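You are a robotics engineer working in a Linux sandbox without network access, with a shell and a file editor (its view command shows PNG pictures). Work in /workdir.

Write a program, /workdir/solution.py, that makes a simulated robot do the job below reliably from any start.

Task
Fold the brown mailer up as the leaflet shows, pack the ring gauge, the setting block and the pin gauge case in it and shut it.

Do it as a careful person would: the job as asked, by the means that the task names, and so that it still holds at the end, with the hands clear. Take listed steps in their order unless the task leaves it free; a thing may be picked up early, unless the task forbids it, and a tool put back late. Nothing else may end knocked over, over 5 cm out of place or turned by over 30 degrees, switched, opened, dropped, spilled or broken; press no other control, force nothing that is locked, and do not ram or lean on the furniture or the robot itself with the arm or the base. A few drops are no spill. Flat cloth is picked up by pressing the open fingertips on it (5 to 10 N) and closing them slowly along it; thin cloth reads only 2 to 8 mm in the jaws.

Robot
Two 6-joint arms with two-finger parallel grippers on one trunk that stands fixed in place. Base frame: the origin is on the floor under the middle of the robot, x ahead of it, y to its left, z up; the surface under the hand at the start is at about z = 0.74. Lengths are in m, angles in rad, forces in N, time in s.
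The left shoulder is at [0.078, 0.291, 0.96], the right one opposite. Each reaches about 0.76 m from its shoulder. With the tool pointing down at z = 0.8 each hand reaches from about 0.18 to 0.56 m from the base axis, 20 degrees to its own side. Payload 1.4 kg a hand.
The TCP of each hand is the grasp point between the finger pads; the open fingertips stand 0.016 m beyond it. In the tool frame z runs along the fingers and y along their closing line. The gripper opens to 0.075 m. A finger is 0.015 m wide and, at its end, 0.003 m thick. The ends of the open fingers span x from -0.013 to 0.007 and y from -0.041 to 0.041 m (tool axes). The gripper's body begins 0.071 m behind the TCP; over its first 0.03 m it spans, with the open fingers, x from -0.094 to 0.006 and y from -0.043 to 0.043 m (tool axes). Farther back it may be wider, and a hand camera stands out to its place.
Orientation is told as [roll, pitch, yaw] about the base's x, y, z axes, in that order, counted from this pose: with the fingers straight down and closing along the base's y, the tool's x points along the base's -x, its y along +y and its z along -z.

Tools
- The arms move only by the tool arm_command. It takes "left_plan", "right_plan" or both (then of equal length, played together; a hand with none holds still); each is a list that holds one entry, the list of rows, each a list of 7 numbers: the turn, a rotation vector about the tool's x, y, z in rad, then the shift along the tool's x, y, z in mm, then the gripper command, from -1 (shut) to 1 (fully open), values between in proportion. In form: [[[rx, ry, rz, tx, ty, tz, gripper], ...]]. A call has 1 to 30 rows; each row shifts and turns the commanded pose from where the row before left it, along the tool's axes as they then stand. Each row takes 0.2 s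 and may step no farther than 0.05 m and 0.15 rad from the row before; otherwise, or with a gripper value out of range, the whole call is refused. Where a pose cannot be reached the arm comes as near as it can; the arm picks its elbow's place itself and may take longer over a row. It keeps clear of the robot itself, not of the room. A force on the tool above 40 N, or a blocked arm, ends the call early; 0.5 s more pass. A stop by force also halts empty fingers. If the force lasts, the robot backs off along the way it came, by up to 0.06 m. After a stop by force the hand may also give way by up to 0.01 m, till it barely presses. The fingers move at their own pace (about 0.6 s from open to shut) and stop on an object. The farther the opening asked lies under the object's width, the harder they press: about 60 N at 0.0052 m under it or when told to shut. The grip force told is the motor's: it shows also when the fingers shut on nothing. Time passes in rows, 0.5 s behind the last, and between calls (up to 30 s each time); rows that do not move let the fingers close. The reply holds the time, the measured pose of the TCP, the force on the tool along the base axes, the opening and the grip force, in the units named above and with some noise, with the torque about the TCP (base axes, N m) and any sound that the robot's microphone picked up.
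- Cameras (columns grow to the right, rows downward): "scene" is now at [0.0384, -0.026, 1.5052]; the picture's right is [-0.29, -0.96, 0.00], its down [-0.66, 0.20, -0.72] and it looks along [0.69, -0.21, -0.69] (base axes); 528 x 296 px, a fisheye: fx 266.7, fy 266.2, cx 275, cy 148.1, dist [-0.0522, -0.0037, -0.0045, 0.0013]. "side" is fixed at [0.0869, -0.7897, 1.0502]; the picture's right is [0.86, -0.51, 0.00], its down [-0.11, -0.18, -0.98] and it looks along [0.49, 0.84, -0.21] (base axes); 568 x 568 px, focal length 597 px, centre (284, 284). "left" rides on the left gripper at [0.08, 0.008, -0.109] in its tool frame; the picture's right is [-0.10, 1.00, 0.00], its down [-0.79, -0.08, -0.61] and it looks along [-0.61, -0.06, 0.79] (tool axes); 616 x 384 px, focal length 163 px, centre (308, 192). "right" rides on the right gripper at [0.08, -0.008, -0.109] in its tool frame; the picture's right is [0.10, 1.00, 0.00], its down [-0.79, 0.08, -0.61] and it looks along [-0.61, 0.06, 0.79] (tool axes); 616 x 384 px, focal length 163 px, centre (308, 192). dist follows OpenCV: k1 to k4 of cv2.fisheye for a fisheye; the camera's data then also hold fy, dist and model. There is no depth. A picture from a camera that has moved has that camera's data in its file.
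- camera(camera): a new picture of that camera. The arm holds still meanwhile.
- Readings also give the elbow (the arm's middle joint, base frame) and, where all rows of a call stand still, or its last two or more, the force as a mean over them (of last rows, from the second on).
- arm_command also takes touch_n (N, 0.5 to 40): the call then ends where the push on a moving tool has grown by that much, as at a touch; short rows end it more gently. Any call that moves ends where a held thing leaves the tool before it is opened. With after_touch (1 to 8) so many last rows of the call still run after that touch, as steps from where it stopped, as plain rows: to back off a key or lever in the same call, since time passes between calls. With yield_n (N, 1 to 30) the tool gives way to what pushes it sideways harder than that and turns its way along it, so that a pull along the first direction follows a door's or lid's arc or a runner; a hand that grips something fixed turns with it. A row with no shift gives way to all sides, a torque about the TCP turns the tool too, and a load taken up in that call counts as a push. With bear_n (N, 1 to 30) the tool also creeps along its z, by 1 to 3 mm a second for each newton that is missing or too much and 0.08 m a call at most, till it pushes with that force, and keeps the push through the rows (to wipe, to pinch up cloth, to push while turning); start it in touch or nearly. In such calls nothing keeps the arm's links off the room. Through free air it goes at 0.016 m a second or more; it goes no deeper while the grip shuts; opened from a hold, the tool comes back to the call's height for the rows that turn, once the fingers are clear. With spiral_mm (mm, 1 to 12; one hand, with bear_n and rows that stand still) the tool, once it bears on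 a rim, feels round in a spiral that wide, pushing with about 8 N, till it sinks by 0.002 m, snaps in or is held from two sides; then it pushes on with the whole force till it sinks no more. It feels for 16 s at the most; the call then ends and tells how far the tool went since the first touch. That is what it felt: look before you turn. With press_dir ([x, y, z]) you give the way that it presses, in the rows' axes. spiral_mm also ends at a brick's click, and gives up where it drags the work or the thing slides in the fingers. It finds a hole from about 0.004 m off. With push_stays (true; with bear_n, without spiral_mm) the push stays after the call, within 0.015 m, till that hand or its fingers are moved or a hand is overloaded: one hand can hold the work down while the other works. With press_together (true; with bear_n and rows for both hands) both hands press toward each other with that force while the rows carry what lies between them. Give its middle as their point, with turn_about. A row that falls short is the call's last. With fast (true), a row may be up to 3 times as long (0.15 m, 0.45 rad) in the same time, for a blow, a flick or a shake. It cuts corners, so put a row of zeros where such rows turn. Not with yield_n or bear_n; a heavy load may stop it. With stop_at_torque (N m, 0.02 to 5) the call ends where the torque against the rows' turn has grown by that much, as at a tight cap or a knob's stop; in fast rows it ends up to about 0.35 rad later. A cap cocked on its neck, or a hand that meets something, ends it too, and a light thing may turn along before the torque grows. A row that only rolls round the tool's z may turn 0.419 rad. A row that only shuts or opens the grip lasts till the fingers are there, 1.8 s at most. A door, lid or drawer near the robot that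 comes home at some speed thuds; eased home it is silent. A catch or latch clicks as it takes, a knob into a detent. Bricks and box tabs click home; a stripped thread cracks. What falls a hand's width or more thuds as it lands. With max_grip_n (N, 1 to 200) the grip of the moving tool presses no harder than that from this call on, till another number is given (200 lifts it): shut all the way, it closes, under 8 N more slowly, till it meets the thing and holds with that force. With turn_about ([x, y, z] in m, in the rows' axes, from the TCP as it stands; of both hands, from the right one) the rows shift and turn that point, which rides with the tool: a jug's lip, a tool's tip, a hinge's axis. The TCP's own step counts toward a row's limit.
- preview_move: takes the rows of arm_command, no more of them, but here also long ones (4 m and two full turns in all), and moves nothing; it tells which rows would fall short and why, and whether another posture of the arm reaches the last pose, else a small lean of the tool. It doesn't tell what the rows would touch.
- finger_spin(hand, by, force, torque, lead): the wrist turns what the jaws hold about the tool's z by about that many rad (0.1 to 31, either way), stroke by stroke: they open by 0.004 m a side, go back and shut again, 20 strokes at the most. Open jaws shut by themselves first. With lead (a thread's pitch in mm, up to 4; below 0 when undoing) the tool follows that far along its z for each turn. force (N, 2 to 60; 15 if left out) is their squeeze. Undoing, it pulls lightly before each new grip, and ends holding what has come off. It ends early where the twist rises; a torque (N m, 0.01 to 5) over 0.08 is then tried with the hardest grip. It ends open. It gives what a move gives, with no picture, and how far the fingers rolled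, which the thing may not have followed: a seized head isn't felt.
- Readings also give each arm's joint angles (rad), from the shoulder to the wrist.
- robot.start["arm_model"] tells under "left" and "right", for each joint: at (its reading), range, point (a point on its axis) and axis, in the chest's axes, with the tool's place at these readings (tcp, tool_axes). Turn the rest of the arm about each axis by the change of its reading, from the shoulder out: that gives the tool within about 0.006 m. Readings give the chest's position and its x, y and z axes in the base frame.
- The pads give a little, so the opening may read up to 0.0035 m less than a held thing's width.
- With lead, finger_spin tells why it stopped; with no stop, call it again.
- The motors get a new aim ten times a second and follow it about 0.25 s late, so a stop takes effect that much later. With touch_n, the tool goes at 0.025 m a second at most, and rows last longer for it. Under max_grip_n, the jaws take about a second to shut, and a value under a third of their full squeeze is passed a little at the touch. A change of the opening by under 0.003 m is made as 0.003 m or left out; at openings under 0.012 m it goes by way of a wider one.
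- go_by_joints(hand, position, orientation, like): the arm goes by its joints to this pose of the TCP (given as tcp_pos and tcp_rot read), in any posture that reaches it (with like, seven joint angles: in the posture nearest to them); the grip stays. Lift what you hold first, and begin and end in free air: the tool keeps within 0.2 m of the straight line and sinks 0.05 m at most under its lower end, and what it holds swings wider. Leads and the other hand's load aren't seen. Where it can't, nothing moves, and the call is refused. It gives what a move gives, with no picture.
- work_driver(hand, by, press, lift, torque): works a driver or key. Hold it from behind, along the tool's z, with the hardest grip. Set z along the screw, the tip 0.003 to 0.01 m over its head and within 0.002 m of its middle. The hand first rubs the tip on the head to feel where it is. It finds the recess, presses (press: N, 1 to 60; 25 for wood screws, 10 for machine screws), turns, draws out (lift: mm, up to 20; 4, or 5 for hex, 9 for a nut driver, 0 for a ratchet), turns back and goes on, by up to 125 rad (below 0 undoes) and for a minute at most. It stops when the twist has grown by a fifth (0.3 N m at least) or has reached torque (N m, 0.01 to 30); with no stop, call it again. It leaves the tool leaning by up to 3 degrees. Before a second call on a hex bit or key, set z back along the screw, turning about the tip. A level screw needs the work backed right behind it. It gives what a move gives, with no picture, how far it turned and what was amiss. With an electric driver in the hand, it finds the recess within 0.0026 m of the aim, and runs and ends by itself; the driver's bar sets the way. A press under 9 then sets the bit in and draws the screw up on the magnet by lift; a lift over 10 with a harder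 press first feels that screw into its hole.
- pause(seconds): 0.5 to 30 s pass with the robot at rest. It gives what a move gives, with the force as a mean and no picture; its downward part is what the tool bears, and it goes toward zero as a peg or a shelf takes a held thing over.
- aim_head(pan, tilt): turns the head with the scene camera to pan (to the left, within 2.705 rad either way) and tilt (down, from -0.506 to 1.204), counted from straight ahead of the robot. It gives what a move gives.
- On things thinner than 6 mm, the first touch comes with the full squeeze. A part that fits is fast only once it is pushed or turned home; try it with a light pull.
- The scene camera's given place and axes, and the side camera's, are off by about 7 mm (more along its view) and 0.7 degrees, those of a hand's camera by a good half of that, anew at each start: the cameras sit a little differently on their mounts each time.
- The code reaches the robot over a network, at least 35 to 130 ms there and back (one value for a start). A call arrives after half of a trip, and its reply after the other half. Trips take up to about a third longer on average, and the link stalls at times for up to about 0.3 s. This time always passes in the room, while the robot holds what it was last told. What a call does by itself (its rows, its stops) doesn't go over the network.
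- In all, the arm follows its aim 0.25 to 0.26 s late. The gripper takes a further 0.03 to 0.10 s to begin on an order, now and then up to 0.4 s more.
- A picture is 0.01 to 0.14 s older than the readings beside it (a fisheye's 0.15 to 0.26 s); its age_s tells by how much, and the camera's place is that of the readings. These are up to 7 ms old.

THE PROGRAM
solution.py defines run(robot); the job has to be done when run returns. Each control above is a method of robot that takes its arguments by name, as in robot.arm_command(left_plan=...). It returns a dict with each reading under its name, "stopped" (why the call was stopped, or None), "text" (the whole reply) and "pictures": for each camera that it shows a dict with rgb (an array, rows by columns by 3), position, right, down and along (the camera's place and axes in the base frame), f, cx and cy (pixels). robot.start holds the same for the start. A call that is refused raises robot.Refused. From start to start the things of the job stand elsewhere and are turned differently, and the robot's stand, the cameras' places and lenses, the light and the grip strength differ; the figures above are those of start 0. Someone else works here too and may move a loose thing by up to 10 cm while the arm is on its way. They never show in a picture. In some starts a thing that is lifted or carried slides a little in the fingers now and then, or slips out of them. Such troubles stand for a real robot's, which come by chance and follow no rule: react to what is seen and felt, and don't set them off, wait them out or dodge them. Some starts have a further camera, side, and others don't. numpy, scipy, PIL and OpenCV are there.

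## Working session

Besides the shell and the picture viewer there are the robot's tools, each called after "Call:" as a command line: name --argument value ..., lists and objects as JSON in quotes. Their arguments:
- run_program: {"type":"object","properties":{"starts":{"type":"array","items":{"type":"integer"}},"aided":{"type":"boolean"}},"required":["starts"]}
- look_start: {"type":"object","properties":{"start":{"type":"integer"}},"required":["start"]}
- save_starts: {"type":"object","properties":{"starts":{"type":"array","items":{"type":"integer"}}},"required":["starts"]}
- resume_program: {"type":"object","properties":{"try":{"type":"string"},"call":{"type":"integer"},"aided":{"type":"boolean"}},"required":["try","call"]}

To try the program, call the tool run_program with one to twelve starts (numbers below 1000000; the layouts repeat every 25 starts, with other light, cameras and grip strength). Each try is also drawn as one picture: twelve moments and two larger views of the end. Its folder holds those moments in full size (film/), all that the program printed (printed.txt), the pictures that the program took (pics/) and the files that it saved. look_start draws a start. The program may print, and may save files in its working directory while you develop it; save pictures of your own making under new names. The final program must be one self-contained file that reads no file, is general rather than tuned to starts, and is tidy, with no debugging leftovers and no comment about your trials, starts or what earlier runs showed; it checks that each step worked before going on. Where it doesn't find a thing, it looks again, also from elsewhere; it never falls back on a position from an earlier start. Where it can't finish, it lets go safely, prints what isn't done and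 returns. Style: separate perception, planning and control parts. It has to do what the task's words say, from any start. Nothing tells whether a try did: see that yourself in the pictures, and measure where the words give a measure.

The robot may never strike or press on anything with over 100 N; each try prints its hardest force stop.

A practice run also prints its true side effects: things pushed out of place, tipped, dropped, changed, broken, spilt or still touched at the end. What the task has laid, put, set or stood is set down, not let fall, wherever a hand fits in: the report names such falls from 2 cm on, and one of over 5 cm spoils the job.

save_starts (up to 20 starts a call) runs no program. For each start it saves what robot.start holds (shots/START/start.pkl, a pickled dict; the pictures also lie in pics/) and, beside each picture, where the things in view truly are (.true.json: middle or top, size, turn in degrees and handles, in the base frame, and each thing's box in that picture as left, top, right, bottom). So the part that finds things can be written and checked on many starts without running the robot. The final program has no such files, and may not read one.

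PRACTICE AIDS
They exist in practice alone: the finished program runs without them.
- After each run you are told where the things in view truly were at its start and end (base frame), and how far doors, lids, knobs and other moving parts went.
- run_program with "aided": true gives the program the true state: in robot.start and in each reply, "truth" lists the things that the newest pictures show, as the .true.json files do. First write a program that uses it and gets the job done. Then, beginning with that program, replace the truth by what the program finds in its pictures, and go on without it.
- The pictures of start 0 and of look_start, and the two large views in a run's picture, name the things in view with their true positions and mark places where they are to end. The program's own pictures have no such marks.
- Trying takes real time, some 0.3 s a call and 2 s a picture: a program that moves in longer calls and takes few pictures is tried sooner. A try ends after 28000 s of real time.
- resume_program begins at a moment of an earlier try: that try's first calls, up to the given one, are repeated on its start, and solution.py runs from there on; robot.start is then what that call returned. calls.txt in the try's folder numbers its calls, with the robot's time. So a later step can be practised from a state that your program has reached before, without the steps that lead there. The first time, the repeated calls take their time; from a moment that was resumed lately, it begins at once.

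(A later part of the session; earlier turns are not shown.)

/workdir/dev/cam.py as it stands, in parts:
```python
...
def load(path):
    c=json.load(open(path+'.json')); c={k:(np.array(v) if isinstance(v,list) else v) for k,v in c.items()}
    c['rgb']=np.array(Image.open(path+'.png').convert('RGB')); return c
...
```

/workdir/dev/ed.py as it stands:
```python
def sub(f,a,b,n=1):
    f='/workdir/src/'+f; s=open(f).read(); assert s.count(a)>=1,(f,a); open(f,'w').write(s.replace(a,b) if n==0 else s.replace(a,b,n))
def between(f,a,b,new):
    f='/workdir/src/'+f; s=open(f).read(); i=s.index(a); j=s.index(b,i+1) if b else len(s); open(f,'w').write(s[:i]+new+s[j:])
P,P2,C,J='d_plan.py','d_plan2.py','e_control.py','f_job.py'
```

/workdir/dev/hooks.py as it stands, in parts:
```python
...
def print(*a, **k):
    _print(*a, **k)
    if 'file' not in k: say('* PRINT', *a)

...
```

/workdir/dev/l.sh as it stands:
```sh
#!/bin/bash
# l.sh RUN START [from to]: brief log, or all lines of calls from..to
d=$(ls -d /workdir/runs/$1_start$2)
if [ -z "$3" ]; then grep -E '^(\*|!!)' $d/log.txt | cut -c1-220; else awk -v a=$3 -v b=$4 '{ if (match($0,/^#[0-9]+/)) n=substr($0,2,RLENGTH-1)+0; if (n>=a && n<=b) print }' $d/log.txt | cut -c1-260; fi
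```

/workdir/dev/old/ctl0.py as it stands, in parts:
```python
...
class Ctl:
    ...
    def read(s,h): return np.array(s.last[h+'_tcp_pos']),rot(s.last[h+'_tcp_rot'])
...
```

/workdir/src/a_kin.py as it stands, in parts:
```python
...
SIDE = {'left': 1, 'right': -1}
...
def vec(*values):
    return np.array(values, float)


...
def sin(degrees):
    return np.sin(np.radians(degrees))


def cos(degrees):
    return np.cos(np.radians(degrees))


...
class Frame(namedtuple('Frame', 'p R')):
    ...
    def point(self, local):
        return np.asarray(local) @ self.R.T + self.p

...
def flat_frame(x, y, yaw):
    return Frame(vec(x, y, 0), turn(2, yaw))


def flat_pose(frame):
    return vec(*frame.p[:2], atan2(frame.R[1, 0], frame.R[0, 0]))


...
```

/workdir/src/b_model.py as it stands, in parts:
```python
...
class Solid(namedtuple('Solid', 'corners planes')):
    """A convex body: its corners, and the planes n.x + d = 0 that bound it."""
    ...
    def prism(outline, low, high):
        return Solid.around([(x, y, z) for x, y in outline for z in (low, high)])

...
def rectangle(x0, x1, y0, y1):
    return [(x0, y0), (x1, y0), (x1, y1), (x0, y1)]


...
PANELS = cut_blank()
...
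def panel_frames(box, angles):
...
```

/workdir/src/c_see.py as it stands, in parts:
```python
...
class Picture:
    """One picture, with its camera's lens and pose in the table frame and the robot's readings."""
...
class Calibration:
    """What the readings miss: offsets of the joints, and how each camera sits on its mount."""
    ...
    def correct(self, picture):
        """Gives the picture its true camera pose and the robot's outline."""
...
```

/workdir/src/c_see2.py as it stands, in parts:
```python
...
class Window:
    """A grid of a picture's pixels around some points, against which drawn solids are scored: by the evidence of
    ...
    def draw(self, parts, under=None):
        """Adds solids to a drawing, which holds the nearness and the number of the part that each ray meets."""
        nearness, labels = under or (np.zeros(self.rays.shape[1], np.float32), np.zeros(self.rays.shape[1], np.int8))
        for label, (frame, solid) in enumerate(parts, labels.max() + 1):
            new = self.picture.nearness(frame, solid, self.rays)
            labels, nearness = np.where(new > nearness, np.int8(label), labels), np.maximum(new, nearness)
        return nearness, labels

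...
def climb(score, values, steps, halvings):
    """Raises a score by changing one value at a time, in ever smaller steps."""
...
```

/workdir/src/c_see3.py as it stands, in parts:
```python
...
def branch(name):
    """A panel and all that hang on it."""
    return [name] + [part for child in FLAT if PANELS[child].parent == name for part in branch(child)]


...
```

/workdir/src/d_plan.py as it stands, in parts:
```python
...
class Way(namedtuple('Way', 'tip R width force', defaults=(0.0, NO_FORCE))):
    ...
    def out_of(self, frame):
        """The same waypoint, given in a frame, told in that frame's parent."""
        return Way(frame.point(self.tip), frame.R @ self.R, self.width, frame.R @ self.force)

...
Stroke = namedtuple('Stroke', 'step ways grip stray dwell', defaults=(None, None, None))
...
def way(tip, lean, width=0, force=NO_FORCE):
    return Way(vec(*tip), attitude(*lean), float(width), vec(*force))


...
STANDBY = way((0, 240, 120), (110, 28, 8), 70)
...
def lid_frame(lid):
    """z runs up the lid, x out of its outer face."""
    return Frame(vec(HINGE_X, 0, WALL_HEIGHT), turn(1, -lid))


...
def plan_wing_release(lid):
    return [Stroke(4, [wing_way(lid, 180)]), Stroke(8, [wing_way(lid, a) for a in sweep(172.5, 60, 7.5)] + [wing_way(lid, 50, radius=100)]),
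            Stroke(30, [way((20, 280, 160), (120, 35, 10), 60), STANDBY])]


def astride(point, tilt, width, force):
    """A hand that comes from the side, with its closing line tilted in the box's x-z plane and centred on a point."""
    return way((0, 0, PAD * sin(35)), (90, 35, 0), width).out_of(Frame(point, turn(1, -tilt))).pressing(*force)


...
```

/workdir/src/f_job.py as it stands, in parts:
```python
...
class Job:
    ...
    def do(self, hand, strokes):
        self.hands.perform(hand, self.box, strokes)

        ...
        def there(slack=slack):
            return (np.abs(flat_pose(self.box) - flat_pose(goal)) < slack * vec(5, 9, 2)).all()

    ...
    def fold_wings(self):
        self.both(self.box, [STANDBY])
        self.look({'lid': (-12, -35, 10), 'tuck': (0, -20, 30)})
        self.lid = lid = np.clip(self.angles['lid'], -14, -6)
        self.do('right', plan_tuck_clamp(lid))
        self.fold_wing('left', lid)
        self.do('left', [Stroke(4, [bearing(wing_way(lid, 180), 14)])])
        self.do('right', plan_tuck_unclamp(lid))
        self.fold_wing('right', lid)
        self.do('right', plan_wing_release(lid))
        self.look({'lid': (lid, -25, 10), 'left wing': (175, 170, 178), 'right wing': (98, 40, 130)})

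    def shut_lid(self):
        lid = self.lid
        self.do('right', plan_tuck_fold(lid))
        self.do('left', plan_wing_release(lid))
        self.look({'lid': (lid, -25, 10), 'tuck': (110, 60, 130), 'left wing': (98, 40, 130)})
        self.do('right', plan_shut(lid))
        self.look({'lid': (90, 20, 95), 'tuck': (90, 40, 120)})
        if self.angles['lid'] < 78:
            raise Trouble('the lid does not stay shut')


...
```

Call:
resume_program --try "106_start7" --call 129 --aided true

```text
start 7: the program ran to its end; ended at 743 s after 205 calls; force stops 0; side effects: mailer left side is still touched; mailer left inner is still touched; picture: runs/109_start7/film.png
truly, at the start (base frame, m): brown mailer middle [0.375, -0.025, 0.741], turned -79.0 degrees; ring gauge middle [0.448, 0.342, 0.748], turned -44.0 degrees; brown mailer inside top [0.379, -0.024, 0.743], turned -79.0 degrees; setting block middle [0.659, 0.227, 0.748], turned 126.0 degrees; pin gauge case middle [0.626, -0.335, 0.748], turned -178.0 degrees; brown mailer left wall top middle [0.34, 0.152, 0.741], turned to 0.0 degrees (shut 90.0, open 0.0); brown mailer left inner wall middle [0.333, 0.19, 0.741], turned to 0.0 degrees (shut 90.0, open 0.0); brown mailer left outer wall middle [0.348, 0.113, 0.741], turned to 0.0 degrees (shut 90.0, open 0.0); brown mailer left front ear middle [0.256, 0.082, 0.741], turned to -0.0 degrees (shut 90.0, open 0.0); brown mailer front wall middle [0.279, -0.043, 0.741], turned to 0.0 degrees (shut 90.0, open 0.0); brown mailer left back ear middle [0.445, 0.119, 0.741], turned to 0.0 degrees (shut 90.0, open 0.0); brown mailer right front ear middle [0.304, -0.168, 0.741], turned to -0.0 degrees (shut 90.0, open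 0.0); brown mailer right outer wall middle [0.402, -0.162, 0.741], turned to -0.0 degrees (shut 90.0, open 0.0); brown mailer right wall top middle [0.409, -0.201, 0.741], turned to 0.0 degrees (shut 90.0, open 0.0); brown mailer back wall middle [0.471, -0.006, 0.741], turned to -0.0 degrees (shut 90.0, open 0.0); brown mailer left lid wing middle [0.543, 0.13, 0.741], turned to 0.0 degrees (shut 90.0, open 0.0)
truly, at the end (base frame, m): brown mailer middle [0.391, 0.003, 0.741], turned -91.0 degrees; ring gauge middle [0.448, 0.342, 0.748], turned -44.0 degrees; brown mailer inside top [0.395, 0.003, 0.743], turned -91.0 degrees; setting block middle [0.639, 0.321, 0.748], turned -177.0 degrees; pin gauge case middle [0.626, -0.335, 0.748], turned -178.0 degrees; brown mailer left outer wall middle [0.394, 0.106, 0.778], turned to 90.2 degrees (shut 90.0, open 0.0); brown mailer left inner wall middle [0.393, 0.099, 0.779], turned to 97.9 degrees (shut 90.0, open 0.0); brown mailer left front ear middle [0.359, 0.103, 0.777], turned to 89.8 degrees (shut 90.0, open 0.0); brown mailer left wall top middle [0.393, 0.102, 0.815], turned to 82.5 degrees (shut 90.0, open 0.0); brown mailer left back ear middle [0.428, 0.102, 0.777], turned to 89.8 degrees (shut 90.0, open 0.0); brown mailer front wall middle [0.329, 0.004, 0.778], turned to 88.4 degrees (shut 90.0, open 0.0); brown mailer back wall middle [0.454, 0.001, 0.778], turned to 88.4 degrees (shut 90.0, open 0.0); brown mailer left lid wing middle [0.479, 0.12, 0.87], turned to 3.3 degrees (shut 90.0, open 0.0); brown mailer right wall top middle [0.388, -0.098, 0.814], turned to 92.4 degrees (shut 90.0, open 0.0); brown mailer right lid wing middle [0.475, -0.119, 0.87], turned to -0.0 degrees (shut 90.0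, open 0.0); brown mailer lid middle [0.478, 0.0, 0.87], turned to -21.0 degrees (shut 90.0, open 0.0)
truly, parts that move: brown mailer left wall top turns from 90 (shut) to 0 (open) degrees: 0 at the start, -0.7 to 82.8 on the way, 82.5 at the end; brown mailer left inner wall turns from 90 (shut) to 0 (open) degrees: 0 at the start, 0 to 122.5 on the way, 97.9 at the end; brown mailer left outer wall turns from 90 (shut) to 0 (open) degrees: 0 at the start, 0 to 90.4 on the way, 90.2 at the end; brown mailer left front ear turns from 90 (shut) to 0 (open) degrees: -0 at the start, -18.1 to 172 on the way, 89.8 at the end; brown mailer front wall turns from 90 (shut) to 0 (open) degrees: 0 at the start, 0 to 144.4 on the way, 88.4 at the end; brown mailer left back ear turns from 90 (shut) to 0 (open) degrees: 0 at the start, -26.4 to 172 on the way, 89.8 at the end; brown mailer right front ear turns from 90 (shut) to 0 (open) degrees: -0 at the start, -18.1 to 172 on the way, 89.5 at the end; brown mailer right outer wall turns from 90 (shut) to 0 (open) degrees: -0 at the start, -4.1 to 90.4 on the way, 89.6 at the end
DONE
```

```bash
cd /workdir; dev/l.sh 109 7 166 335 | sed -E 's/ (setting|ring|pin|box)=\([^)]*\)?//g' | grep -E ' F=| B=|==|click|38 -?110 17' | sed -E 's/ (Lfe|Lbe|Rfe|Rbe|Ro|Lo|Lw)=[-0-9./?]*//g' | cut -c1-130 | head -64
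```

```text
#166 | l23 (4 -43 48) e(-5 -6 0) F(-6 0 3) w50   >> F=135 Rt=-1
#167 | l12 (12 -44 37) e(-7 -6 3) F(-2 -3 10) w50   >> F=144
#169 | l13 (-80 -47 58) e(1 1 0) F(2 -2 -1) w40   >> F=85
* look #173 2s box (380 -1 0) err(0 0 -1) F=82/85?
* == crease the back wall (resume at 173; 84 s real)
#175 | l9 (177 70 81) e(4 8 -1) F(5 3 -1) w0   >> B=37t1
#176 | l30 (14 30 159) e(-2 -2 -3) F(4 0 0) w0   >> B=108 Lid=3
#177 | l7 (-31 30 138) e(-3 0 -1) F(6 0 -2) w0   >> B=125 Lid=5
#178 | l24 (24 20 44) e(-15 1 11) F(-5 3 9) w0 a(0 3 0)   >> B=139 Lid=2
#179 | l14 (18 20 38) e(-18 0 9) F(-3 3 8) w0 a(0 4 0)   >> F=82 B=147 Lid=0
#181 | l2 (21 20 41) e(-17 1 8) F(-1 0 7) w0 a(0 5 0)   >> B=146
#182 | l13 (-36 20 122) e(-6 1 -3) F(4 -1 0) w0   >> B=133 Lid=2
#183 | l18 (127 60 132) e(1 -1 1) F(0 -1 0) w0   >> B=87
* look #187 2s box (378 0 0) err(0 1 0) B=86/87? Lid=2/2?
* == fold the left ears in (resume at 187; 132 s real)
#190 | l30 (24 95 33) e(-1 -3 3) F(2 2 -1) w0   >> B=84
#191 | l30 (56 58 26) e(5 -2 4) F(-2 1 1) w0   >> B=62 Rt=0 Lid=1
#192 | l1 (61 56 25) e(5 -1 3) F(-3 3 3) w0   >> B=48
* look #198 2s box (378 0 0) err(-1 2 0) B=58/48?
#202 | l30 (-35 72 32) e(-5 -4 0) F(-2 1 2) w0   >> F=75 B=64
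#203 | l11 (-61 56 25) e(-2 1 1) F(0 1 1) w0   >> F=70
* look #209 2s box (378 1 0) err(-1 1 0) F=70/70?
* == fold the right ears in (resume at 209; 204 s real)
#217 | r30 (24 -95 33) e(-2 2 1) F(2 -2 0) w0   >> B=81 Lt=-1 Li=1
#218 | r30 (56 -58 26) e(4 1 2) F(-1 -2 2) w0   >> B=65 Lid=0
#219 | r1 (61 -56 25) e(3 0 2) F(-3 -2 3) w0   >> B=53
* look #225 2s box (378 1 0) err(-1 -1 0) B=60/53?
#228 | r30 (-24 -96 33) e(-2 2 -1) F(2 -1 0) w0   >> F=81
#229 | r30 (-35 -72 32) e(-5 2 -2) F(2 -2 0) w0   >> F=75 B=62
#230 | r11 (-61 -56 25) e(1 -2 -2) F(1 -1 1) w0   >> F=70
* look #236 2s box (378 1 0) err(3 0 0) F=66/70?
* == stand the back wall upright (resume at 236; 286 s real)
#237 | r20 (151 -132 109) e(-3 0 -3) F(6 -1 -2) w0   >> B=64
#242 | r9 (-62 -60 56) e(-4 -2 -2) F(-5 -1 1) w0   >> F=92 B=87
#243 | r6 (-86 -60 56) e(-1 -1 -1) F(3 1 -1) w0   >> F=86
#248 | r7 (9 -98 27) e(-3 -5 -5) F(0 -1 3) w3   >> B=88
#249 | r9 (9 -98 11) e(-8 -7 -5) F(-3 -1 17) w3   >> F=87 B=92
* look #255 2s box (378 0 0) err(3 1 -1) F=84/87 B=90/92
* == bend the lid out of the way (resume at 255; 338 s real)
* == lock the left side wall (resume at 266; 377 s real)
#267 | r8 (11 -98 13) e(-4 -5 -4) F(0 1 0) w34   >> F=86.2 B=81.7 Lt=-0.7 Li=0.6 Rt=-0.6 Ri=0.5 Lid=-21.7 T=-0.0 Rw=-0.0
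* look #272 2s box (382 1 -2) err(0 1 0) F=85/86? B=80/82? Lid=-20/-22?
#279 | l12 (0 280 120) e(2 -3 0) F(-2 -1 0) w71   >> F=86.1
#290 | l8 (38 110 17) e(0 -10 2) F(0 -1 13) w37   >> B=81.8 Lt=56.4 Li=110.5
#291 | l13 (38 110 17) e(-1 -9 1) F(0 0 14) w10   >> B=83.1 Lt=71.1 Li=109.0
#292 | l7 (38 110 17) e(-1 -9 0) F(-2 2 22) w9   >> Lt=71.0 Li=109.1
#293 | l17 (38 110 17) e(0 -10 0) F(-1 -2 20) w16   >> B=83.0 Lt=69.9 Li=107.3 Rt=0.9 Ri=1.2t1
#294 | l8 (38 110 17) e(-3 -7 -2) F(-4 2 26) w9   >> Lt=69.0 Li=111.1 Rt=-0.7 Ri=0.8
#295 | l17 (38 110 17) e(-2 -7 -3) F(-2 -1 26) w16   >> B=86.5 Lt=80.8 Li=98.7 Rt=1.4 Ri=1.7t1
!! #295 ['heard: click, click']
#296 | l9 (38 110 30) e(-3 -4 0) F(-1 0 -2) w40   >> B=87.2 Lt=82.8 Li=96.6 Rt=-0.4 Ri=1.0
* == lock the right side wall (resume at 301; 481 s real)
#303 | l10 (5 100 26) e(-1 -1 -1) F(0 -1 2) w20   >> F=87.7
#304 | l9 (5 100 26) e(-3 2 -4) F(1 0 12) w9   >> F=87.8 Lt=82.6 Li=97.8 Rt=-0.8
#306 | r7 (0 -240 120) e(-2 -2 0) F(1 0 -1) w70   >> F=87.9 B=87.7
#319 | r12 (-2 -85 50) e(-6 -8 -9) F(0 0 3) w66   >> F=88.0 Rt=19.8 Ri=118.1
#322 | r7 (38 -110 28) e(-5 5 -3) F(1 1 -1) w36   >> B=87.8 Rt=44.7 Ri=125.5
#323 | r8 (38 -110 17) e(-4 5 0) F(-1 0 17) w36   >> Rt=77.2 Ri=93.5
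#324 | r13 (38 -110 17) e(-4 9 1) F(-3 -1 19) w25   >> B=87.9 Rt=73.6 Ri=97.6
#325 | r7 (38 -110 17) e(-3 7 0) F(-4 -3 25) w9   >> B=87.8 Rt=72.2 Ri=107.9
#326 | r17 (38 -110 17) e(-2 8 1) F(-3 0 22) w16   >> Rt=69.7 Ri=108.8
#327 | r8 (38 -110 17) e(-5 4 -5) F(-5 -2 27) w9   >> Rt=73.5 Ri=106.7
#328 | r17 (38 -110 17) e(-4 6 -5) F(-3 2 25) w16   >> B=88.0 Lt=82.5 Rt=92.6 Ri=87.7
!! #328 ['heard: click, click']
```

```bash
cd /workdir; cat src/c_see.py src/c_see2.py; cat dev/dry.py | head -60
```

```text
# ----------------------------------------------------------------------------------------------------------------
# Perception: pictures
# ----------------------------------------------------------------------------------------------------------------

TABLE_TINT = vec(-0.255, -0.215)        # log(red / green) and log(green / blue), counted from those of the card
GREY_TINT = vec(-0.18, -0.245)


class Picture:
    """One picture, with its camera's lens and pose in the table frame and the robot's readings."""

    def __init__(self, camera, data, reply):
        self.camera, self.reply = camera, reply
        self.told = self.frame = Frame(to_table(data['position']), np.c_[data['right'], data['down'], data['along']])
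        self.focal, self.centre = vec(data['f'], data.get('fy', data['f'])), vec(data['cx'], data['cy']) - 0.5
        self.fisheye = np.array(data['dist']) if data.get('model') == 'fisheye' else None
        logs = np.log(cv2.GaussianBlur(np.asarray(data['rgb'], np.float32), (0, 0), 0.6) + 4)
        self.light = logs.mean(2)
        self.tint = logs[..., :2] - logs[..., 1:]
        self.robot = [(flat_frame(0, 0, 0), BEAM)]

    def card_tint(self):
        red, blue = np.moveaxis(self.tint, -1, 0)
        brown = (red > 0.07) & (red < 0.28) & (blue > 0.18) & (blue < 0.42) & (self.light > 4.2)
        if brown.sum() < 500:
            raise Trouble(f'the {self.camera} camera shows no brown card')
        return np.median(self.tint[brown], 0)

    def brownness(self):
        """1 on card and 0 on the table or anything grey."""
        return 1 - self.tint.sum(2) / TABLE_TINT.sum()

    def bend(self, angle):
        return angle * np.polyval([*self.fisheye[::-1], 1], angle ** 2)

    def project(self, points, frame=None):
        local = (frame or self.frame).local(points)
        if self.fisheye is None:
            return self.centre + self.focal * local[..., :2] / np.maximum(local[..., 2:], 1)
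        off = np.linalg.norm(local[..., :2], axis=-1, keepdims=True) + 1e-9
        return self.centre + self.focal * local[..., :2] / off * self.bend(np.arctan2(off, local[..., 2:]))

    def rays(self, pixels):
        flat = (pixels - self.centre) / self.focal
        if self.fisheye is not None:
            off, angles = np.linalg.norm(flat, axis=-1, keepdims=True) + 1e-9, np.linspace(0, 1.4, 281)
            flat = flat / off * np.tan(np.interp(off, self.bend(angles), angles))
        rays = np.concatenate([flat, np.ones_like(flat[..., :1])], -1) @ self.frame.R.T
        return rays / np.linalg.norm(rays, axis=-1, keepdims=True)

    def nearness(self, frame, solid, rays):
        """One over the distance at which rays (3 by n) meet a solid; 0 where they miss it."""
        room = -(solid.planes[:, :3] @ frame.local(self.frame.p) + solid.planes[:, 3]) + 1e-6
        limits = (solid.planes[:, :3] @ frame.R.T / room[:, None]).astype(np.float32)
        enter = (limits[room < 0] @ rays).min(0, initial=1)
        return enter * (enter > (limits[room > 0] @ rays).max(0, initial=0))

    def robot_nearness(self, rays):
        return np.max([self.nearness(frame, solid, rays) for frame, solid in self.robot], 0)

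    def shows(self, points):
        """Which points lie in the picture and not behind the robot."""
        offsets = points.reshape(-1, 3) - self.frame.p
        pixels = self.project(points.reshape(-1, 3))
        inside = ((pixels > 2) & (pixels < np.array(self.light.shape[::-1]) - 3)).all(1)
        rays = offsets / np.linalg.norm(offsets, axis=1, keepdims=True)
        clear = self.robot_nearness(rays.T.astype(np.float32)) == 0
        return (inside & clear & (offsets @ self.frame.R[:, 2] > 20)).reshape(points.shape[:-1])

    def sample(self, image, pixels):
        return map_coordinates(image, [pixels[..., 1], pixels[..., 0]], order=1, mode='nearest')

    def from_above(self, points):
        """Tint, brightness and visibility at a grid of points."""
        pixels = self.project(points)
        tint = np.stack([self.sample(self.tint[..., k], pixels) for k in (0, 1)], -1)
        return tint, self.sample(self.light, pixels), self.shows(points)


def table_grid(x0, x1, y0, y1, spacing, z=0):
    return np.stack(np.broadcast_arrays(np.arange(x0, x1, spacing)[:, None], np.arange(y0, y1, spacing), float(z)), -1)


def best_match(evidence, grid, template, yaws, allowed=True):
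    """Slides a template, a function of points in its own frame, over a map; gives the best score and pose."""
    spacing = grid[1, 0, 0] - grid[0, 0, 0]
    found = []
    for yaw in yaws:
        scores = cv2.filter2D(evidence.astype(np.float32), -1, template(yaw, spacing), borderType=cv2.BORDER_CONSTANT)
        scores *= allowed
        found.append((scores.max(), *grid[np.unravel_index(scores.argmax(), scores.shape)][:2], yaw))
    return max(found)[0], vec(*max(found)[1:])


def footprint(distance, reach, rim=0):
    """A template that averages over a shape, less the average over a rim around it."""
    def template(yaw, spacing):
        half = spacing * int(reach / spacing)
        outside = distance(table_grid(-half, half + 1, -half, half + 1, spacing, HINGE_Z) @ turn(2, yaw))
        inner, border = outside <= 0, (outside > spacing) & (outside < spacing + rim)
        return (inner / inner.sum() - border / max(border.sum(), 1)).astype(np.float32)
    return template


# ----------------------------------------------------------------------------------------------------------------
# Perception: the flat blank, and the calibration of cameras and arms against it
# ----------------------------------------------------------------------------------------------------------------

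def find_blank(picture):
    """The rough pose of the flat blank, or None."""
    grid = table_grid(0, 950, -700, 700, 6)
    tint, _, shown = picture.from_above(grid)
    evidence = shown * np.clip(1 - np.linalg.norm(tint, axis=-1) / 0.16, -1, 1)
    score, pose = best_match(evidence, grid, footprint(blank_distance, 345), np.arange(-90, 91, 3))
    return flat_frame(*pose) if score > 0.3 else None


def outline_offsets(picture, points, outward, reach):
    """Seeks the card's edge across the expected outline. Gives the pixels found, the search directions, and which
    of them are real edges."""
    pixels = picture.project(points)
    along = picture.project(points + np.cross(outward, [0, 0, 1])) - pixels
    across = along[:, ::-1] * [1, -1] / (np.linalg.norm(along, axis=1, keepdims=True) + 1e-9)
    across *= np.sign(((picture.project(points + outward) - pixels) * across).sum(1, keepdims=True))
    steps = np.arange(-reach - 2, reach + 2.1, 0.5)
    brown = picture.sample(picture.brownness().clip(0, 1.1), pixels[:, None] + across[:, None] * steps[:, None])
    drop = brown[:, :-6] - brown[:, 6:]
    peak, rows = drop.argmax(1).clip(1, drop.shape[1] - 2), np.arange(len(drop))
    a, b, c = (drop[rows, peak + k] for k in (-1, 0, 1))
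    offset = steps[peak + 3] + 0.5 * np.clip(0.5 * (a - c) / (a - 2 * b + c - 1e-9), -1, 1)
    return pixels + across * offset[:, None], across, (b > 0.4) & (b >= np.maximum(a, c))


def camera_from_blank(picture, blank, pivot, doubt):
    """Fits the camera's pose to the outline of the flat blank. The camera is moved with the frame pivot, by about
    doubt (six numbers). Gives that frame's pose on the blank and its covariance, or None."""
    points, outward, mount = blank.point(OUTLINE), OUTWARD @ blank.R.T, pivot.inverse().then(picture.frame)
    shown = picture.shows(points) & picture.shows(points + 8 * outward)
    points, outward, change = points[shown], outward[shown], np.zeros(6)
    for reach in (24, 18, 12, 8, 5, 3, 3) if picture.camera in SIDE else (8, 5, 3, 2, 2):
        pixels, across, real = outline_offsets(picture, points, outward, reach)
        if real.sum() < 40:
            return None

        def misses(change):
            seen = picture.project(points[real], pivot.then(nudge(change)).then(mount))
            return np.r_[((seen - pixels[real]) * across[real]).sum(1), change / doubt]
        fit = least_squares(misses, change, loss='cauchy', f_scale=max(0.5, reach / 5), x_scale=doubt)
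        change = fit.x
        picture.frame = pivot.then(nudge(change)).then(mount)
    if (np.abs(fit.fun[:-6]) < 1).sum() < 0.45 * len(points):
        return None
    return blank.inverse().then(pivot).then(nudge(change)), 4 * np.linalg.inv(fit.jac.T @ fit.jac)


class Calibration:
    """What the readings miss: offsets of the joints, and how each camera sits on its mount."""

    JOINT_SAG, JOINT_DOUBT = vec(0, -0.7, 0.8, -0.6, 0.3, 0), vec(0.6, 1.2, 1.9, 2.9, 1.7, 2.3)
    MOUNT_DOUBT, HEAD_DOUBT = vec(2.6, 2.6, 4, 0.35, 0.35, 0.35), vec(5, 5, 9, 0.45, 0.45, 0.45)
    PLAY = np.diag(vec(1.5, 1.5, 1.5, 0.4, 0.4, 0.4) ** 2)

    def __init__(self):
        self.offsets = {hand: self.JOINT_SAG for hand in SIDE}
        self.mounts = {camera: np.zeros(6) for camera in (*SIDE, 'scene')}
        self.tints = {}
        self.sights = []

    def carrier(self, picture):
        """The frame that the camera rides on: the hand's TCP, or the head camera's told pose."""
        camera = picture.camera
        if camera not in SIDE:
            return picture.told
        return forward(camera, read_joints(picture.reply, camera) + self.offsets[camera])

    def correct(self, picture):
        """Gives the picture its true camera pose and the robot's outline."""
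        camera, reply = picture.camera, picture.reply
        mount = (read_tcp(reply, camera) if camera in SIDE else picture.told).inverse().then(picture.told)
        picture.frame = self.carrier(picture).then(nudge(self.mounts[camera])).then(mount)
        for hand in SIDE:
            q = read_joints(reply, hand) + self.offsets[hand]
            picture.robot += robot_solids(hand, q, 1000 * reply[hand + '_width'], hand != camera)
        if camera not in self.tints:
            self.tints[camera] = picture.card_tint()
        picture.tint -= self.tints[camera]
        return picture

    def learn(self, picture, blank):
        """Takes in one picture of the flat blank, and gives the blank's pose as all pictures so far tell it."""
        pivot = self.carrier(picture).then(nudge(self.mounts[picture.camera]))
        in_hand = picture.camera in SIDE
        sight = camera_from_blank(picture, blank, pivot, vec(15, 15, 15, 4, 4, 4) if in_hand else self.HEAD_DOUBT * 2)
        if sight is None:
            return blank
        weights = np.linalg.inv(np.linalg.cholesky(sight[1] + self.PLAY * (1 if in_hand else 1e-4)))
        self.sights.append((picture, sight[0], weights))
        usual = np.r_[self.JOINT_SAG, self.JOINT_SAG, np.zeros(18)]
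        doubts = np.r_[self.JOINT_DOUBT, self.JOINT_DOUBT, self.MOUNT_DOUBT, self.MOUNT_DOUBT, self.HEAD_DOUBT]

        def misses(values):
            self.offsets = dict(zip(self.offsets, values[:12].reshape(2, 6)))
            self.mounts = dict(zip(self.mounts, values[12:30].reshape(3, 6)))
            found = [(values[:30] - usual) / doubts]
            for picture, seen, weights in self.sights:
                told = self.carrier(picture).then(nudge(self.mounts[picture.camera]))
                error = flat_frame(*values[30:]).then(seen).inverse().then(told)
                found.append(weights @ np.r_[error.p, np.degrees(cv2.Rodrigues(error.R)[0].ravel())])
            return np.concatenate(found)
        guess = np.concatenate([*self.offsets.values(), *self.mounts.values(), flat_pose(blank)])
        values = least_squares(misses, guess, loss='soft_l1', f_scale=1.5, ftol=1e-4).x
        misses(values)
        return flat_frame(*values[30:])


# ----------------------------------------------------------------------------------------------------------------
# Perception: the bench and the gauges
# ----------------------------------------------------------------------------------------------------------------

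Bench = namedtuple('Bench', 'near far right left')      # the free part of the table, up to the leaflet


def find_bench(picture, blank):
    grid = table_grid(100, 1000, -850, 750, 4)
    tint, _, shown = picture.from_above(grid)
    green = (cv2.GaussianBlur(tint, (0, 0), 1.5) - GREY_TINT) @ (TABLE_TINT - GREY_TINT) / 0.0065
    card = blank_distance(blank.local(grid)) < 10
    free = cv2.morphologyEx((shown & (green > 0.6) | card).astype(np.uint8), cv2.MORPH_OPEN, np.ones((3, 3)))
    labels = cv2.connectedComponents(free)[1]
    free = labels == np.median(labels[card])
    x, y = (np.ma.array(grid[..., k], mask=~free) for k in (0, 1))
    return Bench(np.median(x.min(0).compressed()), np.percentile(x.max(0).compressed(), 15),
                 np.percentile(y.min(1).compressed(), 40), np.percentile(y.max(1).compressed(), 60))


class Window:
    """A grid of a picture's pixels around some points, against which drawn solids are scored: by the evidence of
    the pixels that they cover, and by the contrast along their outlines."""

    def __init__(self, picture, points, stride, evidence):
        self.picture, size = picture, np.array(picture.light.shape[::-1])
        pixels = picture.project(points)
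        low = np.clip(pixels.min(0), 0, size - 8 * stride).astype(int)
        high = np.clip(pixels.max(0), low + 8 * stride, size).astype(int)
        pixels = np.stack(np.meshgrid(*(np.arange(a, b, stride) for a, b in zip(low, high))), -1)
        self.shape = pixels.shape[:2]
        self.rays = np.ascontiguousarray(picture.rays(pixels).reshape(-1, 3).T, np.float32)
        clear = (picture.robot_nearness(self.rays) == 0).reshape(self.shape)
        at = pixels[..., 1], pixels[..., 0]
        self.evidence = (clear * evidence(picture.tint[at], picture.light[at])).ravel()
        self.clear = clear.ravel()
        self.contrast = []
        for dx, dy in ((1, 0), (0, 1)):
            slope = np.abs(cv2.Sobel(picture.light, cv2.CV_32F, dx, dy)) / 8
            slope = cv2.dilate(slope, np.ones((1 + dy * (stride - 1), 1 + dx * (stride - 1)), np.uint8))
            both = np.s_[:self.shape[0] - dy, :self.shape[1] - dx], np.s_[dy:, dx:]
            slope = picture.sample(slope, (pixels[both[0]] + pixels[both[1]]) / 2)
            self.contrast.append(clear[both[0]] * clear[both[1]] * (2 * np.tanh(slope / 0.05) - 0.7))

    def draw(self, parts, under=None):
        """Adds solids to a drawing, which holds the nearness and the number of the part that each ray meets."""
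        nearness, labels = under or (np.zeros(self.rays.shape[1], np.float32), np.zeros(self.rays.shape[1], np.int8))
        for label, (frame, solid) in enumerate(parts, labels.max() + 1):
            new = self.picture.nearness(frame, solid, self.rays)
            labels, nearness = np.where(new > nearness, np.int8(label), labels), np.maximum(new, nearness)
        return nearness, labels

    def score(self, drawing):
        labels = drawing[1].reshape(self.shape)
        outlines = labels[:, 1:] != labels[:, :-1], labels[1:] != labels[:-1]
        return self.evidence @ (drawing[1] > 0) + sum(c[on].sum() for c, on in zip(self.contrast, outlines))


def climb(score, values, steps, halvings):
    """Raises a score by changing one value at a time, in ever smaller steps."""
    best = score(values)
    for size in 0.5 ** np.arange(halvings):
        for step in np.tile(np.diag(steps)[np.array(steps) > 0] * size, (2, 1)):
            for sign in (1, -1):
                before = best
                while (trial := score(values + sign * step)) > best:
                    values, best = values + sign * step, trial
                if best > before:
                    break
    return values


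def gauge_evidence(name, tint, shade):
    """How much a colour, and a brightness counted from its surroundings, speak for a gauge: from 0 to 1."""
    redness = tint @ [0.645, -0.765]                    # 0 on card and on the table, 0.07 on grey
    red = np.clip((redness - 0.08) / 0.12, 0, 1)
    if name == 'pin gauge case':
        return red
    if name == 'setting block':
        return np.clip(-shade / 0.7, 0, 1) * (1 - red)
    return np.clip(np.maximum(redness / 0.05, np.minimum(np.abs(shade), 0.4)), 0, 1) * (1 - red)


def find_gauge(picture, name, area, least=0.4, floor=0):
    """The frame of a gauge that lies within an area (x0, x1, y0, y1), or None."""
    gauge = GAUGES[name]
    grid = table_grid(area[0] - 40, area[1] + 40, area[2] - 40, area[3] + 40, 4, floor + 0.7 * GAUGE_HEIGHT)
    tint, light, shown = picture.from_above(grid)
    around = cv2.medianBlur((np.where(shown, light, np.median(light)) * 40).astype(np.uint8), 41) / 40
    within = (grid[..., :2] >= [area[0], area[2]]).all(-1) & (grid[..., :2] <= [area[1], area[3]]).all(-1)
    evidence = gauge_evidence(name, tint, light - around) * shown
    yaws = np.arange(0, 180, 15) if gauge.length > gauge.width else [0]
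    score, pose = best_match(evidence, grid, footprint(gauge.solid.distance, 72, 16), yaws, within)
    if score < least:
        return None

    def placed(pose):
        return Frame(vec(*pose[:2], floor), turn(2, pose[2]))
    window = Window(picture, placed(pose).point(HALO), 1,
                    lambda tint, light: gauge_evidence(name, tint, light - np.median(light)) - 0.45)
    pose = climb(lambda pose: window.score(window.draw([(placed(pose), gauge.solid)])), pose, [4, 4, 8 * (len(yaws) > 1)], 4)
    covered = window.draw([(placed(pose), gauge.solid)])[1] > 0
    return placed(pose) if covered.any() and window.clear[covered].mean() > 0.6 else None
"""Dry check of reach and clearances of all strokes. usage: dry.py far near left [steps...]"""
import sys,glob,pickle,geo
from scipy.spatial import cKDTree
for _f in sorted(glob.glob('/workdir/src/*.py')): exec(compile(open(_f).read(),_f,'exec'))
def ints(v): return '('+' '.join('%.0f'%(x+0.0) for x in np.round(v)+0.0)+')'
SHORT={'front':'F','back':'B','lid':'Lid','tuck':'T'}
for s in SIDE:
    for n,k in [('front ear','fe'),('back ear','be'),('outer','o'),('ridge','t'),('inner','i'),('wing','w')]: SHORT[f'{s} {n}']=s[0].upper()+k
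class DryHands(Hands):
    def tip(s,h): return s.aim(h).tip
    def width(s,h): return s.aim(h).width
    def play(s,path,options):
        worst={}; job=s.job; s.clicks+=1
        def note(k,v,i,info=''):
            if k not in worst or v<worst[k][0]: worst[k]=(v,i,info)
        for i,pt in enumerate(path):
            for h,w in pt.items():
                row=s.arms[h].row(w); q,m=w.joints(h); note("ik "+h[0],m-3.9,i,ints(q)); note('ik-cmd '+h[0],inverse(h,s.arms[h].command)[1]-1,i)
                if np.linalg.norm(row[:3])>0.1465 or np.linalg.norm(row[3:6])>48.9: note('ROW',-1,i)
            if i%2 and i<len(path)-1: continue
            for h,A in s.arms.items():
                if h in pt or h not in s.pts: s.pts[h]=geo.hand(h,np.radians(A.aim.joints(h)[0]),A.aim.width)
            P={h:np.vstack(v[1:]) for h,v in s.pts.items()}; name=lambda h,j:ints(s.pts[h][0][j]) if j<len(s.pts[h][0]) else 'arm'
            d,k=cKDTree(P['left']).query(P['right'],distance_upper_bound=40); j=d.argmin()
            if np.isfinite(d[j]): note('hands',d[j]-13,i,name('left',k[j])+name('right',j))
            for h in pt:
                t=s.pts[h][0]; far=np.r_[t[:,2]<-12,np.ones(len(s.pts[h][2]),bool)]; idx=np.where(far)[0]; Q=P[h][far]; b=job.bench
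                note('table '+h[0],Q[:,2].min()-5,i,name(h,idx[Q[:,2].argmin()]))
                d=np.hypot(np.maximum(Q[:,0]-160,0),np.maximum(np.abs(Q[:,2]-130)-25,0))+1e3*(Q[:,2]>200); note('beam '+h[0],d.min()-15,i,name(h,idx[d.argmin()]))
                Q2=P[h]; note('wall '+h[0],b.left-Q2[:,1].max()-10,i,name(h,Q2[:,1].argmax()))
                d=np.maximum((b.far-Q2[:,0])*cos(30)+Q2[:,2]*sin(30),np.abs(Q2[:,1]-b.left+600)-215); note('leaflet '+h[0],d.min()-10,i,name(h,d.argmin()))
                if PANELS_TOO and (np.linalg.norm(pt[h].force)==0):
                    for n,(d,j) in geo.panel_dist(Q,{SHORT[k]:v for k,v in job.angles.items()},job.box.p,job.box.R).items(): note(n+' '+h[0],d-5,i,name(h,idx[j]))
        s.n+=1
        bad=['%s %.0f@%d%s'%(k,v,i,info) for k,(v,i,info) in worst.items() if v<0]
        if bad: print(' ',s.n,job.tag,'[%d]'%len(path),*[h[0]+ints(job.box.local(s.aim(h).tip)) for h in path[0]],':','; '.join(bad))
        return len(path)
class Dry(Job):
    def look(s,expected=None,**k): s.angles.update({n:e[0] for n,e in (expected or {}).items()})
    def survey(s):
        s.both(TABLE,[PARK]); s.both(TABLE,[LOOK_OUT]); s.both(TABLE,[PARK])
        above=flat_frame(np.clip(s.box.p[0],345,390),s.places[0].p[1],0)
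        for h in SIDE:
            for v in CALIBRATION_WAYS: s.hands.perform(h,above,[Stroke(30,[v])])
            s.hands.perform(h,TABLE,[Stroke(30,[PARK])])
    def clear_table(s): s.both(s.box,[STANDBY])
    def pack(s,name): s.let_go(); s.both(TABLE,[PARK])
class Fake: start=pickle.load(open('/workdir/shots/2/start.pkl','rb'))
PANELS_TOO='P' in sys.argv
far,near,left=map(float,sys.argv[1:4]); job=Dry(Fake); job.hands=DryHands(Fake,job.calibration); job.hands.job=job; job.hands.pts={}; job.hands.n=0
job.bench=Bench(near,far,left-1200,left); job.places=work_places(job.bench); job.box=flat_frame((near+far)/2-80,job.places[0].p[1]-20,12)
print('places',*[ints(flat_pose(p)) for p in job.places])
for name,step in job.steps():
    job.tag=name[:22]; step()
print('calls',job.hands.n)
```

```bash
cd /workdir; PYTHONPATH=dev python3 - <<'EOF'
from ed import *
sub('../dev/dry.py', "class Fake: start=", "class Fake:\n    pause=staticmethod(lambda **k:None); start=")
sub(P, '''def astride(point, tilt, width, force):''', '''def plan_wing_trim(lid):
    """Pushes a wing, which has been folded too far, out again until it stands square to the lid."""
    def at(x, y):
        return way((x, y, 55), (90, 4, 66)).out_of(lid_frame(lid))
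    return [Stroke(30, [at(-105, 170), at(-95, 45)]), Stroke(10, [at(-46, 45)]), Stroke(4, [at(-46, 84)] * 2),
            Stroke(10, [at(-46, 72), at(-95, 72)]), Stroke(30, [at(-105, 170), STANDBY])]


def astride(point, tilt, width, force):''')
sub(J, """        self.do('right', plan_wing_release(lid))
""", """        self.do('right', plan_wing_release(lid) + plan_wing_trim(lid))
""")
sub(J, """        self.do('left', plan_wing_release(lid))
""", """        self.do('left', plan_wing_release(lid) + plan_wing_trim(lid))
""")
sub(P, """            Stroke(30, [way((20, 280, 160), (120, 35, 10), 60), STANDBY])]""", """            Stroke(30, [way((0, 230, 150), (90, 40, 25))])]""")
sub(J, "'right wing': (98, 40, 130)", "'right wing': (92, 40, 130)")
sub(J, "'left wing': (98, 40, 130)", "'left wing': (92, 40, 130)")
EOF
cat dev/py.sh; for b in "584 208 586" "636 208 434" "804 312 440" "736 248 570"; do dev/py.sh dry.py $b 2>&1 | cut -c1-200| tail -12; done
```

```text
#!/bin/bash
cd /workdir/dev; PYTHONPATH=/workdir/dev:$PYTHONPATH python3 "$@"
places (249 0 0) (375 0 0)
  99 crease the back wall [9] l(171 70 89) : leaflet l -2@8(-94 43 -71)
  100 crease the back wall [30] l(1 30 155) : leaflet l -2@0(-94 43 -71)
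calls 259
places (301 -66 0) (375 -66 0)
  1 find the mailer [10] l(117 416 265) r(-26 -259 265) : wall l -103@0(-92 57 -55)
  56 raise the back wall [15] l(180 205 75) : ROW -1@0
  122 fold the right ears in [19] r(107 -195 16) : ROW -1@0
calls 253
places (347 -60 0) (382 -60 0)
  1 find the mailer [10] l(-17 438 265) r(-161 -237 265) : wall l -97@0(-92 57 -55)
  59 raise the back wall [15] l(180 205 75) : ROW -1@0
  124 fold the right ears in [19] r(107 -195 16) : ROW -1@0
calls 255
places (335 0 0) (375 0 0)
  57 raise the back wall [15] l(180 205 75) : ROW -1@0
calls 253
```

```bash
cd /workdir; ls -t dev | head -20 | tr '\n' ' '; grep -l looks.pkl dev/*.py; for f in $(grep -l looks.pkl dev/*.py | grep -v -e hooks -e sheet); do echo "--- $f"; head -30 $f | cut -c1-220; done; nproc; df -h /workdir | tail -1
```

```text
dry.py hooks.py x1.py ed.py sheet.py b.sh clr.py l.sh load.py old cal075.pkl t_items.py t_cal2.py t_cal.py py.sh tabmap.py reach.py opt.py side.py srch.py dev/hooks.py
dev/sheet.py
2
/dev/vda        252G  4.3G   77G   6% /
```

```bash
cd /workdir; cat dev/load.py | cut -c1-200; cat dev/sheet.py | cut -c1-200
```

```text
import glob,pickle,time,numpy as np
from PIL import Image
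for _f in sorted(glob.glob('/workdir/src/[a-d]_*.py')): exec(compile(open(_f).read(),_f,'exec'))
from flatfit import truepose
def things(tr): return tr['things'] if isinstance(tr,dict) else tr
def alltruth(L):
    T={}
    for l in L[::-1]:
        for t in things(l['truth']): T[t['name']]=t
    return T
"""sheet.py RUN START cam first last [x0 y0 x1 y1 scale cols]: contact sheet of the pictures of calls first..last"""
import sys,pickle,numpy as np,cv2
from PIL import Image
a=sys.argv; P=[p for p in pickle.load(open(f'/workdir/runs/{a[1]}_start{a[2]}/looks.pkl','rb'))['pics'] if p['cam'] in a[3].split(',') and int(a[4])<=p['n']<=int(a[5])]
x0,y0,x1,y1,sc,cols=[float(v) for v in a[6:12]] if len(a)>6 else (0,0,616,384,1,3)
ims=[]
for p in P:
    im=np.zeros((600,700,3),np.uint8); r=np.asarray(p['pic']['rgb']); im[:r.shape[0],:r.shape[1]]=r
    im=cv2.resize(im[int(y0):int(y1),int(x0):int(x1)],None,fx=sc,fy=sc,interpolation=cv2.INTER_CUBIC); cv2.putText(im,'%d %s'%(p['n'],p['cam']),(4,16),0,0.5,(255,255,0)); ims.append(im)
cols=int(min(cols,len(ims)))
while len(ims)%cols: ims.append(ims[0]*0)
Image.fromarray(np.vstack([np.hstack(ims[i:i+cols]) for i in range(0,len(ims),cols)])).save('/tmp/a.png')
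```

```bash
cd /workdir; cat > dev/rep.py <<'EOF'
import glob,pickle,time,sys,numpy as np
for _f in sorted(glob.glob('/workdir/src/[a-d]_*.py')): exec(compile(open(_f).read(),_f,'exec'))
def ints(v): return '(' + ' '.join('%.0f' % (x + 0.0) for x in np.round(v) + 0.0) + ')'
def dec(v):
    if isinstance(v, tuple) and len(v) == 3 and isinstance(v[0], str) and v[0] == '@': return globals()[v[1]](*[dec(x) for x in v[2]])
    if isinstance(v, dict): return {k: dec(x) for k, x in v.items()}
    if isinstance(v, (list, tuple)): return type(v)(dec(x) for x in v)
    return v
class Run:
    def __init__(s,name):
        d=pickle.load(open(f'/workdir/runs/{name}/looks.pkl','rb')); s.pics=d['pics']; s.looks=dec(d['looks']); s.cal=Calibration(); s.cal.__dict__.update(dec(d['cal']))
    def picture(s,p): return s.cal.correct(Picture(p['cam'],p['pic'],p['reply']))
    def pictures(s,l): return [s.picture(p) for p in s.pics[l['first']:l['last']]]
EOF
PYTHONPATH=dev python3 - <<'EOF'
from ed import *
between('c_see3.py', "def track_mailer(", None, '''def mailer_parts(box, angles, names=PANELS):
    frames = panel_frames(box, angles)
    return [(frames[name], PANELS[name].solid) for name in names]


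def mailer_window(picture, box, stride, spare=0):
    space = Solid.prism(rectangle(-170 - spare, 350 + spare, -290 - spare, 290 + spare), 0, 280)
    return Window(picture, box.point(space.corners), stride, card_evidence)


def fit_box(window, box, angles, size, halvings):
    def score(pose):
        return window.score(window.draw(mailer_parts(flat_frame(*pose), angles)))
    return flat_frame(*climb(score, flat_pose(box), vec(1, 1, 0.4) * size, halvings))


def refind_mailer(picture, box, angles):
    """The box frame that it was, or a rough new one if the picture shows the mailer well away from there."""
    window = mailer_window(picture, box, 3, 120)

    def cover(frame):
        return window.evidence @ (window.draw(mailer_parts(frame, angles))[1] > 0)
    found = flat_frame(*climb(lambda pose: cover(flat_frame(*pose)), flat_pose(box), vec(24, 24, 8), 3))
    return found if cover(found) > 1.15 * max(cover(box), 0) else box


def track_mailer(pictures, box, angles, loose):
    """Fits the box frame and the folds to pictures, the head's first, beginning with what is expected. loose gives
    the range of each fold that may be far from its expected angle."""
    box, angles = refind_mailer(pictures[0], box, angles), dict(angles)
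    windows = [mailer_window(picture, box, 4 if picture.camera in SIDE else 1) for picture in pictures]

    def fit_fold(name, tries):
        moving = branch(name)
        rest = [window.draw(mailer_parts(box, angles, [n for n in PANELS if n not in moving])) for window in windows]

        def score(angle):
            placed = mailer_parts(box, {**angles, name: angle}, moving)
            return sum(window.score(window.draw(placed, under)) for window, under in zip(windows, rest))
        angles[name] = climb(lambda angle: score(angle[0]), vec(max(tries, key=score)), [2], 2)[0]
    for wide in (True, False):
        for name, (low, high) in loose.items():
            fit_fold(name, np.arange(low, high + 1, 3.0) if wide else [angles[name]])
        box = fit_box(windows[0], box, angles, 4 if wide else 2, 3)
    return box, angles
''')
EOF
cat > dev/t_refind.py <<'EOF'
from rep import *
rng=np.random.default_rng(0)
for name in sys.argv[1:]:
    R=Run(name); out=[]
    for l in R.looks:
        pics=R.pictures(l); ang=dict(l['angles']); ang.update({n:e[0] for n,e in (l['expected'] or {}).items()})
        box=l['box']; w=mailer_window(pics[0],box,3,120)
        cover=lambda f: w.evidence@(w.draw(mailer_parts(f,ang))[1]>0)
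        t=time.time(); f=flat_frame(*climb(lambda p:cover(flat_frame(*p)),flat_pose(box),vec(24,24,8),3)); t=time.time()-t
        a=rng.uniform(0,360); off=vec(cos(a)*100,sin(a)*100,rng.uniform(-20,20))*rng.uniform(.4,1)
        b,_=track_mailer(pics[:1],flat_frame(*(l['pose']+off)),ang,{})
        e=flat_pose(b)-l['pose']; r=cover(f)/cover(box)
        if r>1.08 or np.abs(e).max()>7: out.append('#%d %s r%.2f d%s prior%s | off%s err%s'%(l['n'],l['step'][:14],r,ints(flat_pose(f)-l['pose']),ints(flat_pose(box)-l['pose']),ints(off),ints(e)))
    print(name,len(R.looks),'t%.2f'%t,*out,sep='\n  ')
EOF
dev/py.sh t_refind.py 106_start5 106_start18
```

```text
106_start5
  41
  t0.05
  #207 fold the left  r1.01 d(10 1 4) prior(-2 1 0) | off(19 59 11) err(9 1 2)
  #218 fold the left  r1.00 d(-8 2 0) prior(-2 2 0) | off(75 59 5) err(-7 -1 0)
  #278 lock the left  r1.01 d(8 0 1) prior(2 0 1) | off(76 -35 -13) err(15 0 1)
  #288 lock the left  r1.01 d(8 0 1) prior(2 0 1) | off(37 -18 8) err(13 0 3)
  #303 lock the left  r1.02 d(6 -1 1) prior(0 -1 1) | off(64 -74 19) err(9 2 -1)
  #405 fold the wings r1.01 d(10 1 0) prior(4 1 0) | off(40 7 4) err(13 1 1)
  #441 shut the lid r1.11 d(0 -3 -1) prior(-6 -3 1) | off(-55 81 -3) err(0 3 0)
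106_start18
  41
  t0.04
  #139 raise the back r1.00 d(9 0 1) prior(3 0 -1) | off(61 24 -3) err(7 1 0)
  #207 fold the left  r1.00 d(1 3 -1) prior(1 3 -1) | off(-98 -15 -16) err(8 1 0)
  #278 lock the left  r1.00 d(0 1 -1) prior(0 1 -1) | off(-10 -63 -11) err(8 2 1)
  #288 lock the left  r1.00 d(7 0 0) prior(1 0 0) | off(66 -68 -1) err(12 1 1)
```

```bash
cd /workdir; grep -n "pack the\|fold the wings" runs/106_start18/log.txt | cut -c1-80; dev/py.sh sheet.py 106 18 left,right 350 405 100 0 516 330 1 3
```

```text
293:* == pack the setting block (resume at 334; 839 s real)
315:* == pack the ring gauge (resume at 356; 871 s real)
333:* == pack the pin gauge case (resume at 374; 894 s real)
363:* == fold the wings in (resume at 405; 930 s real)
```

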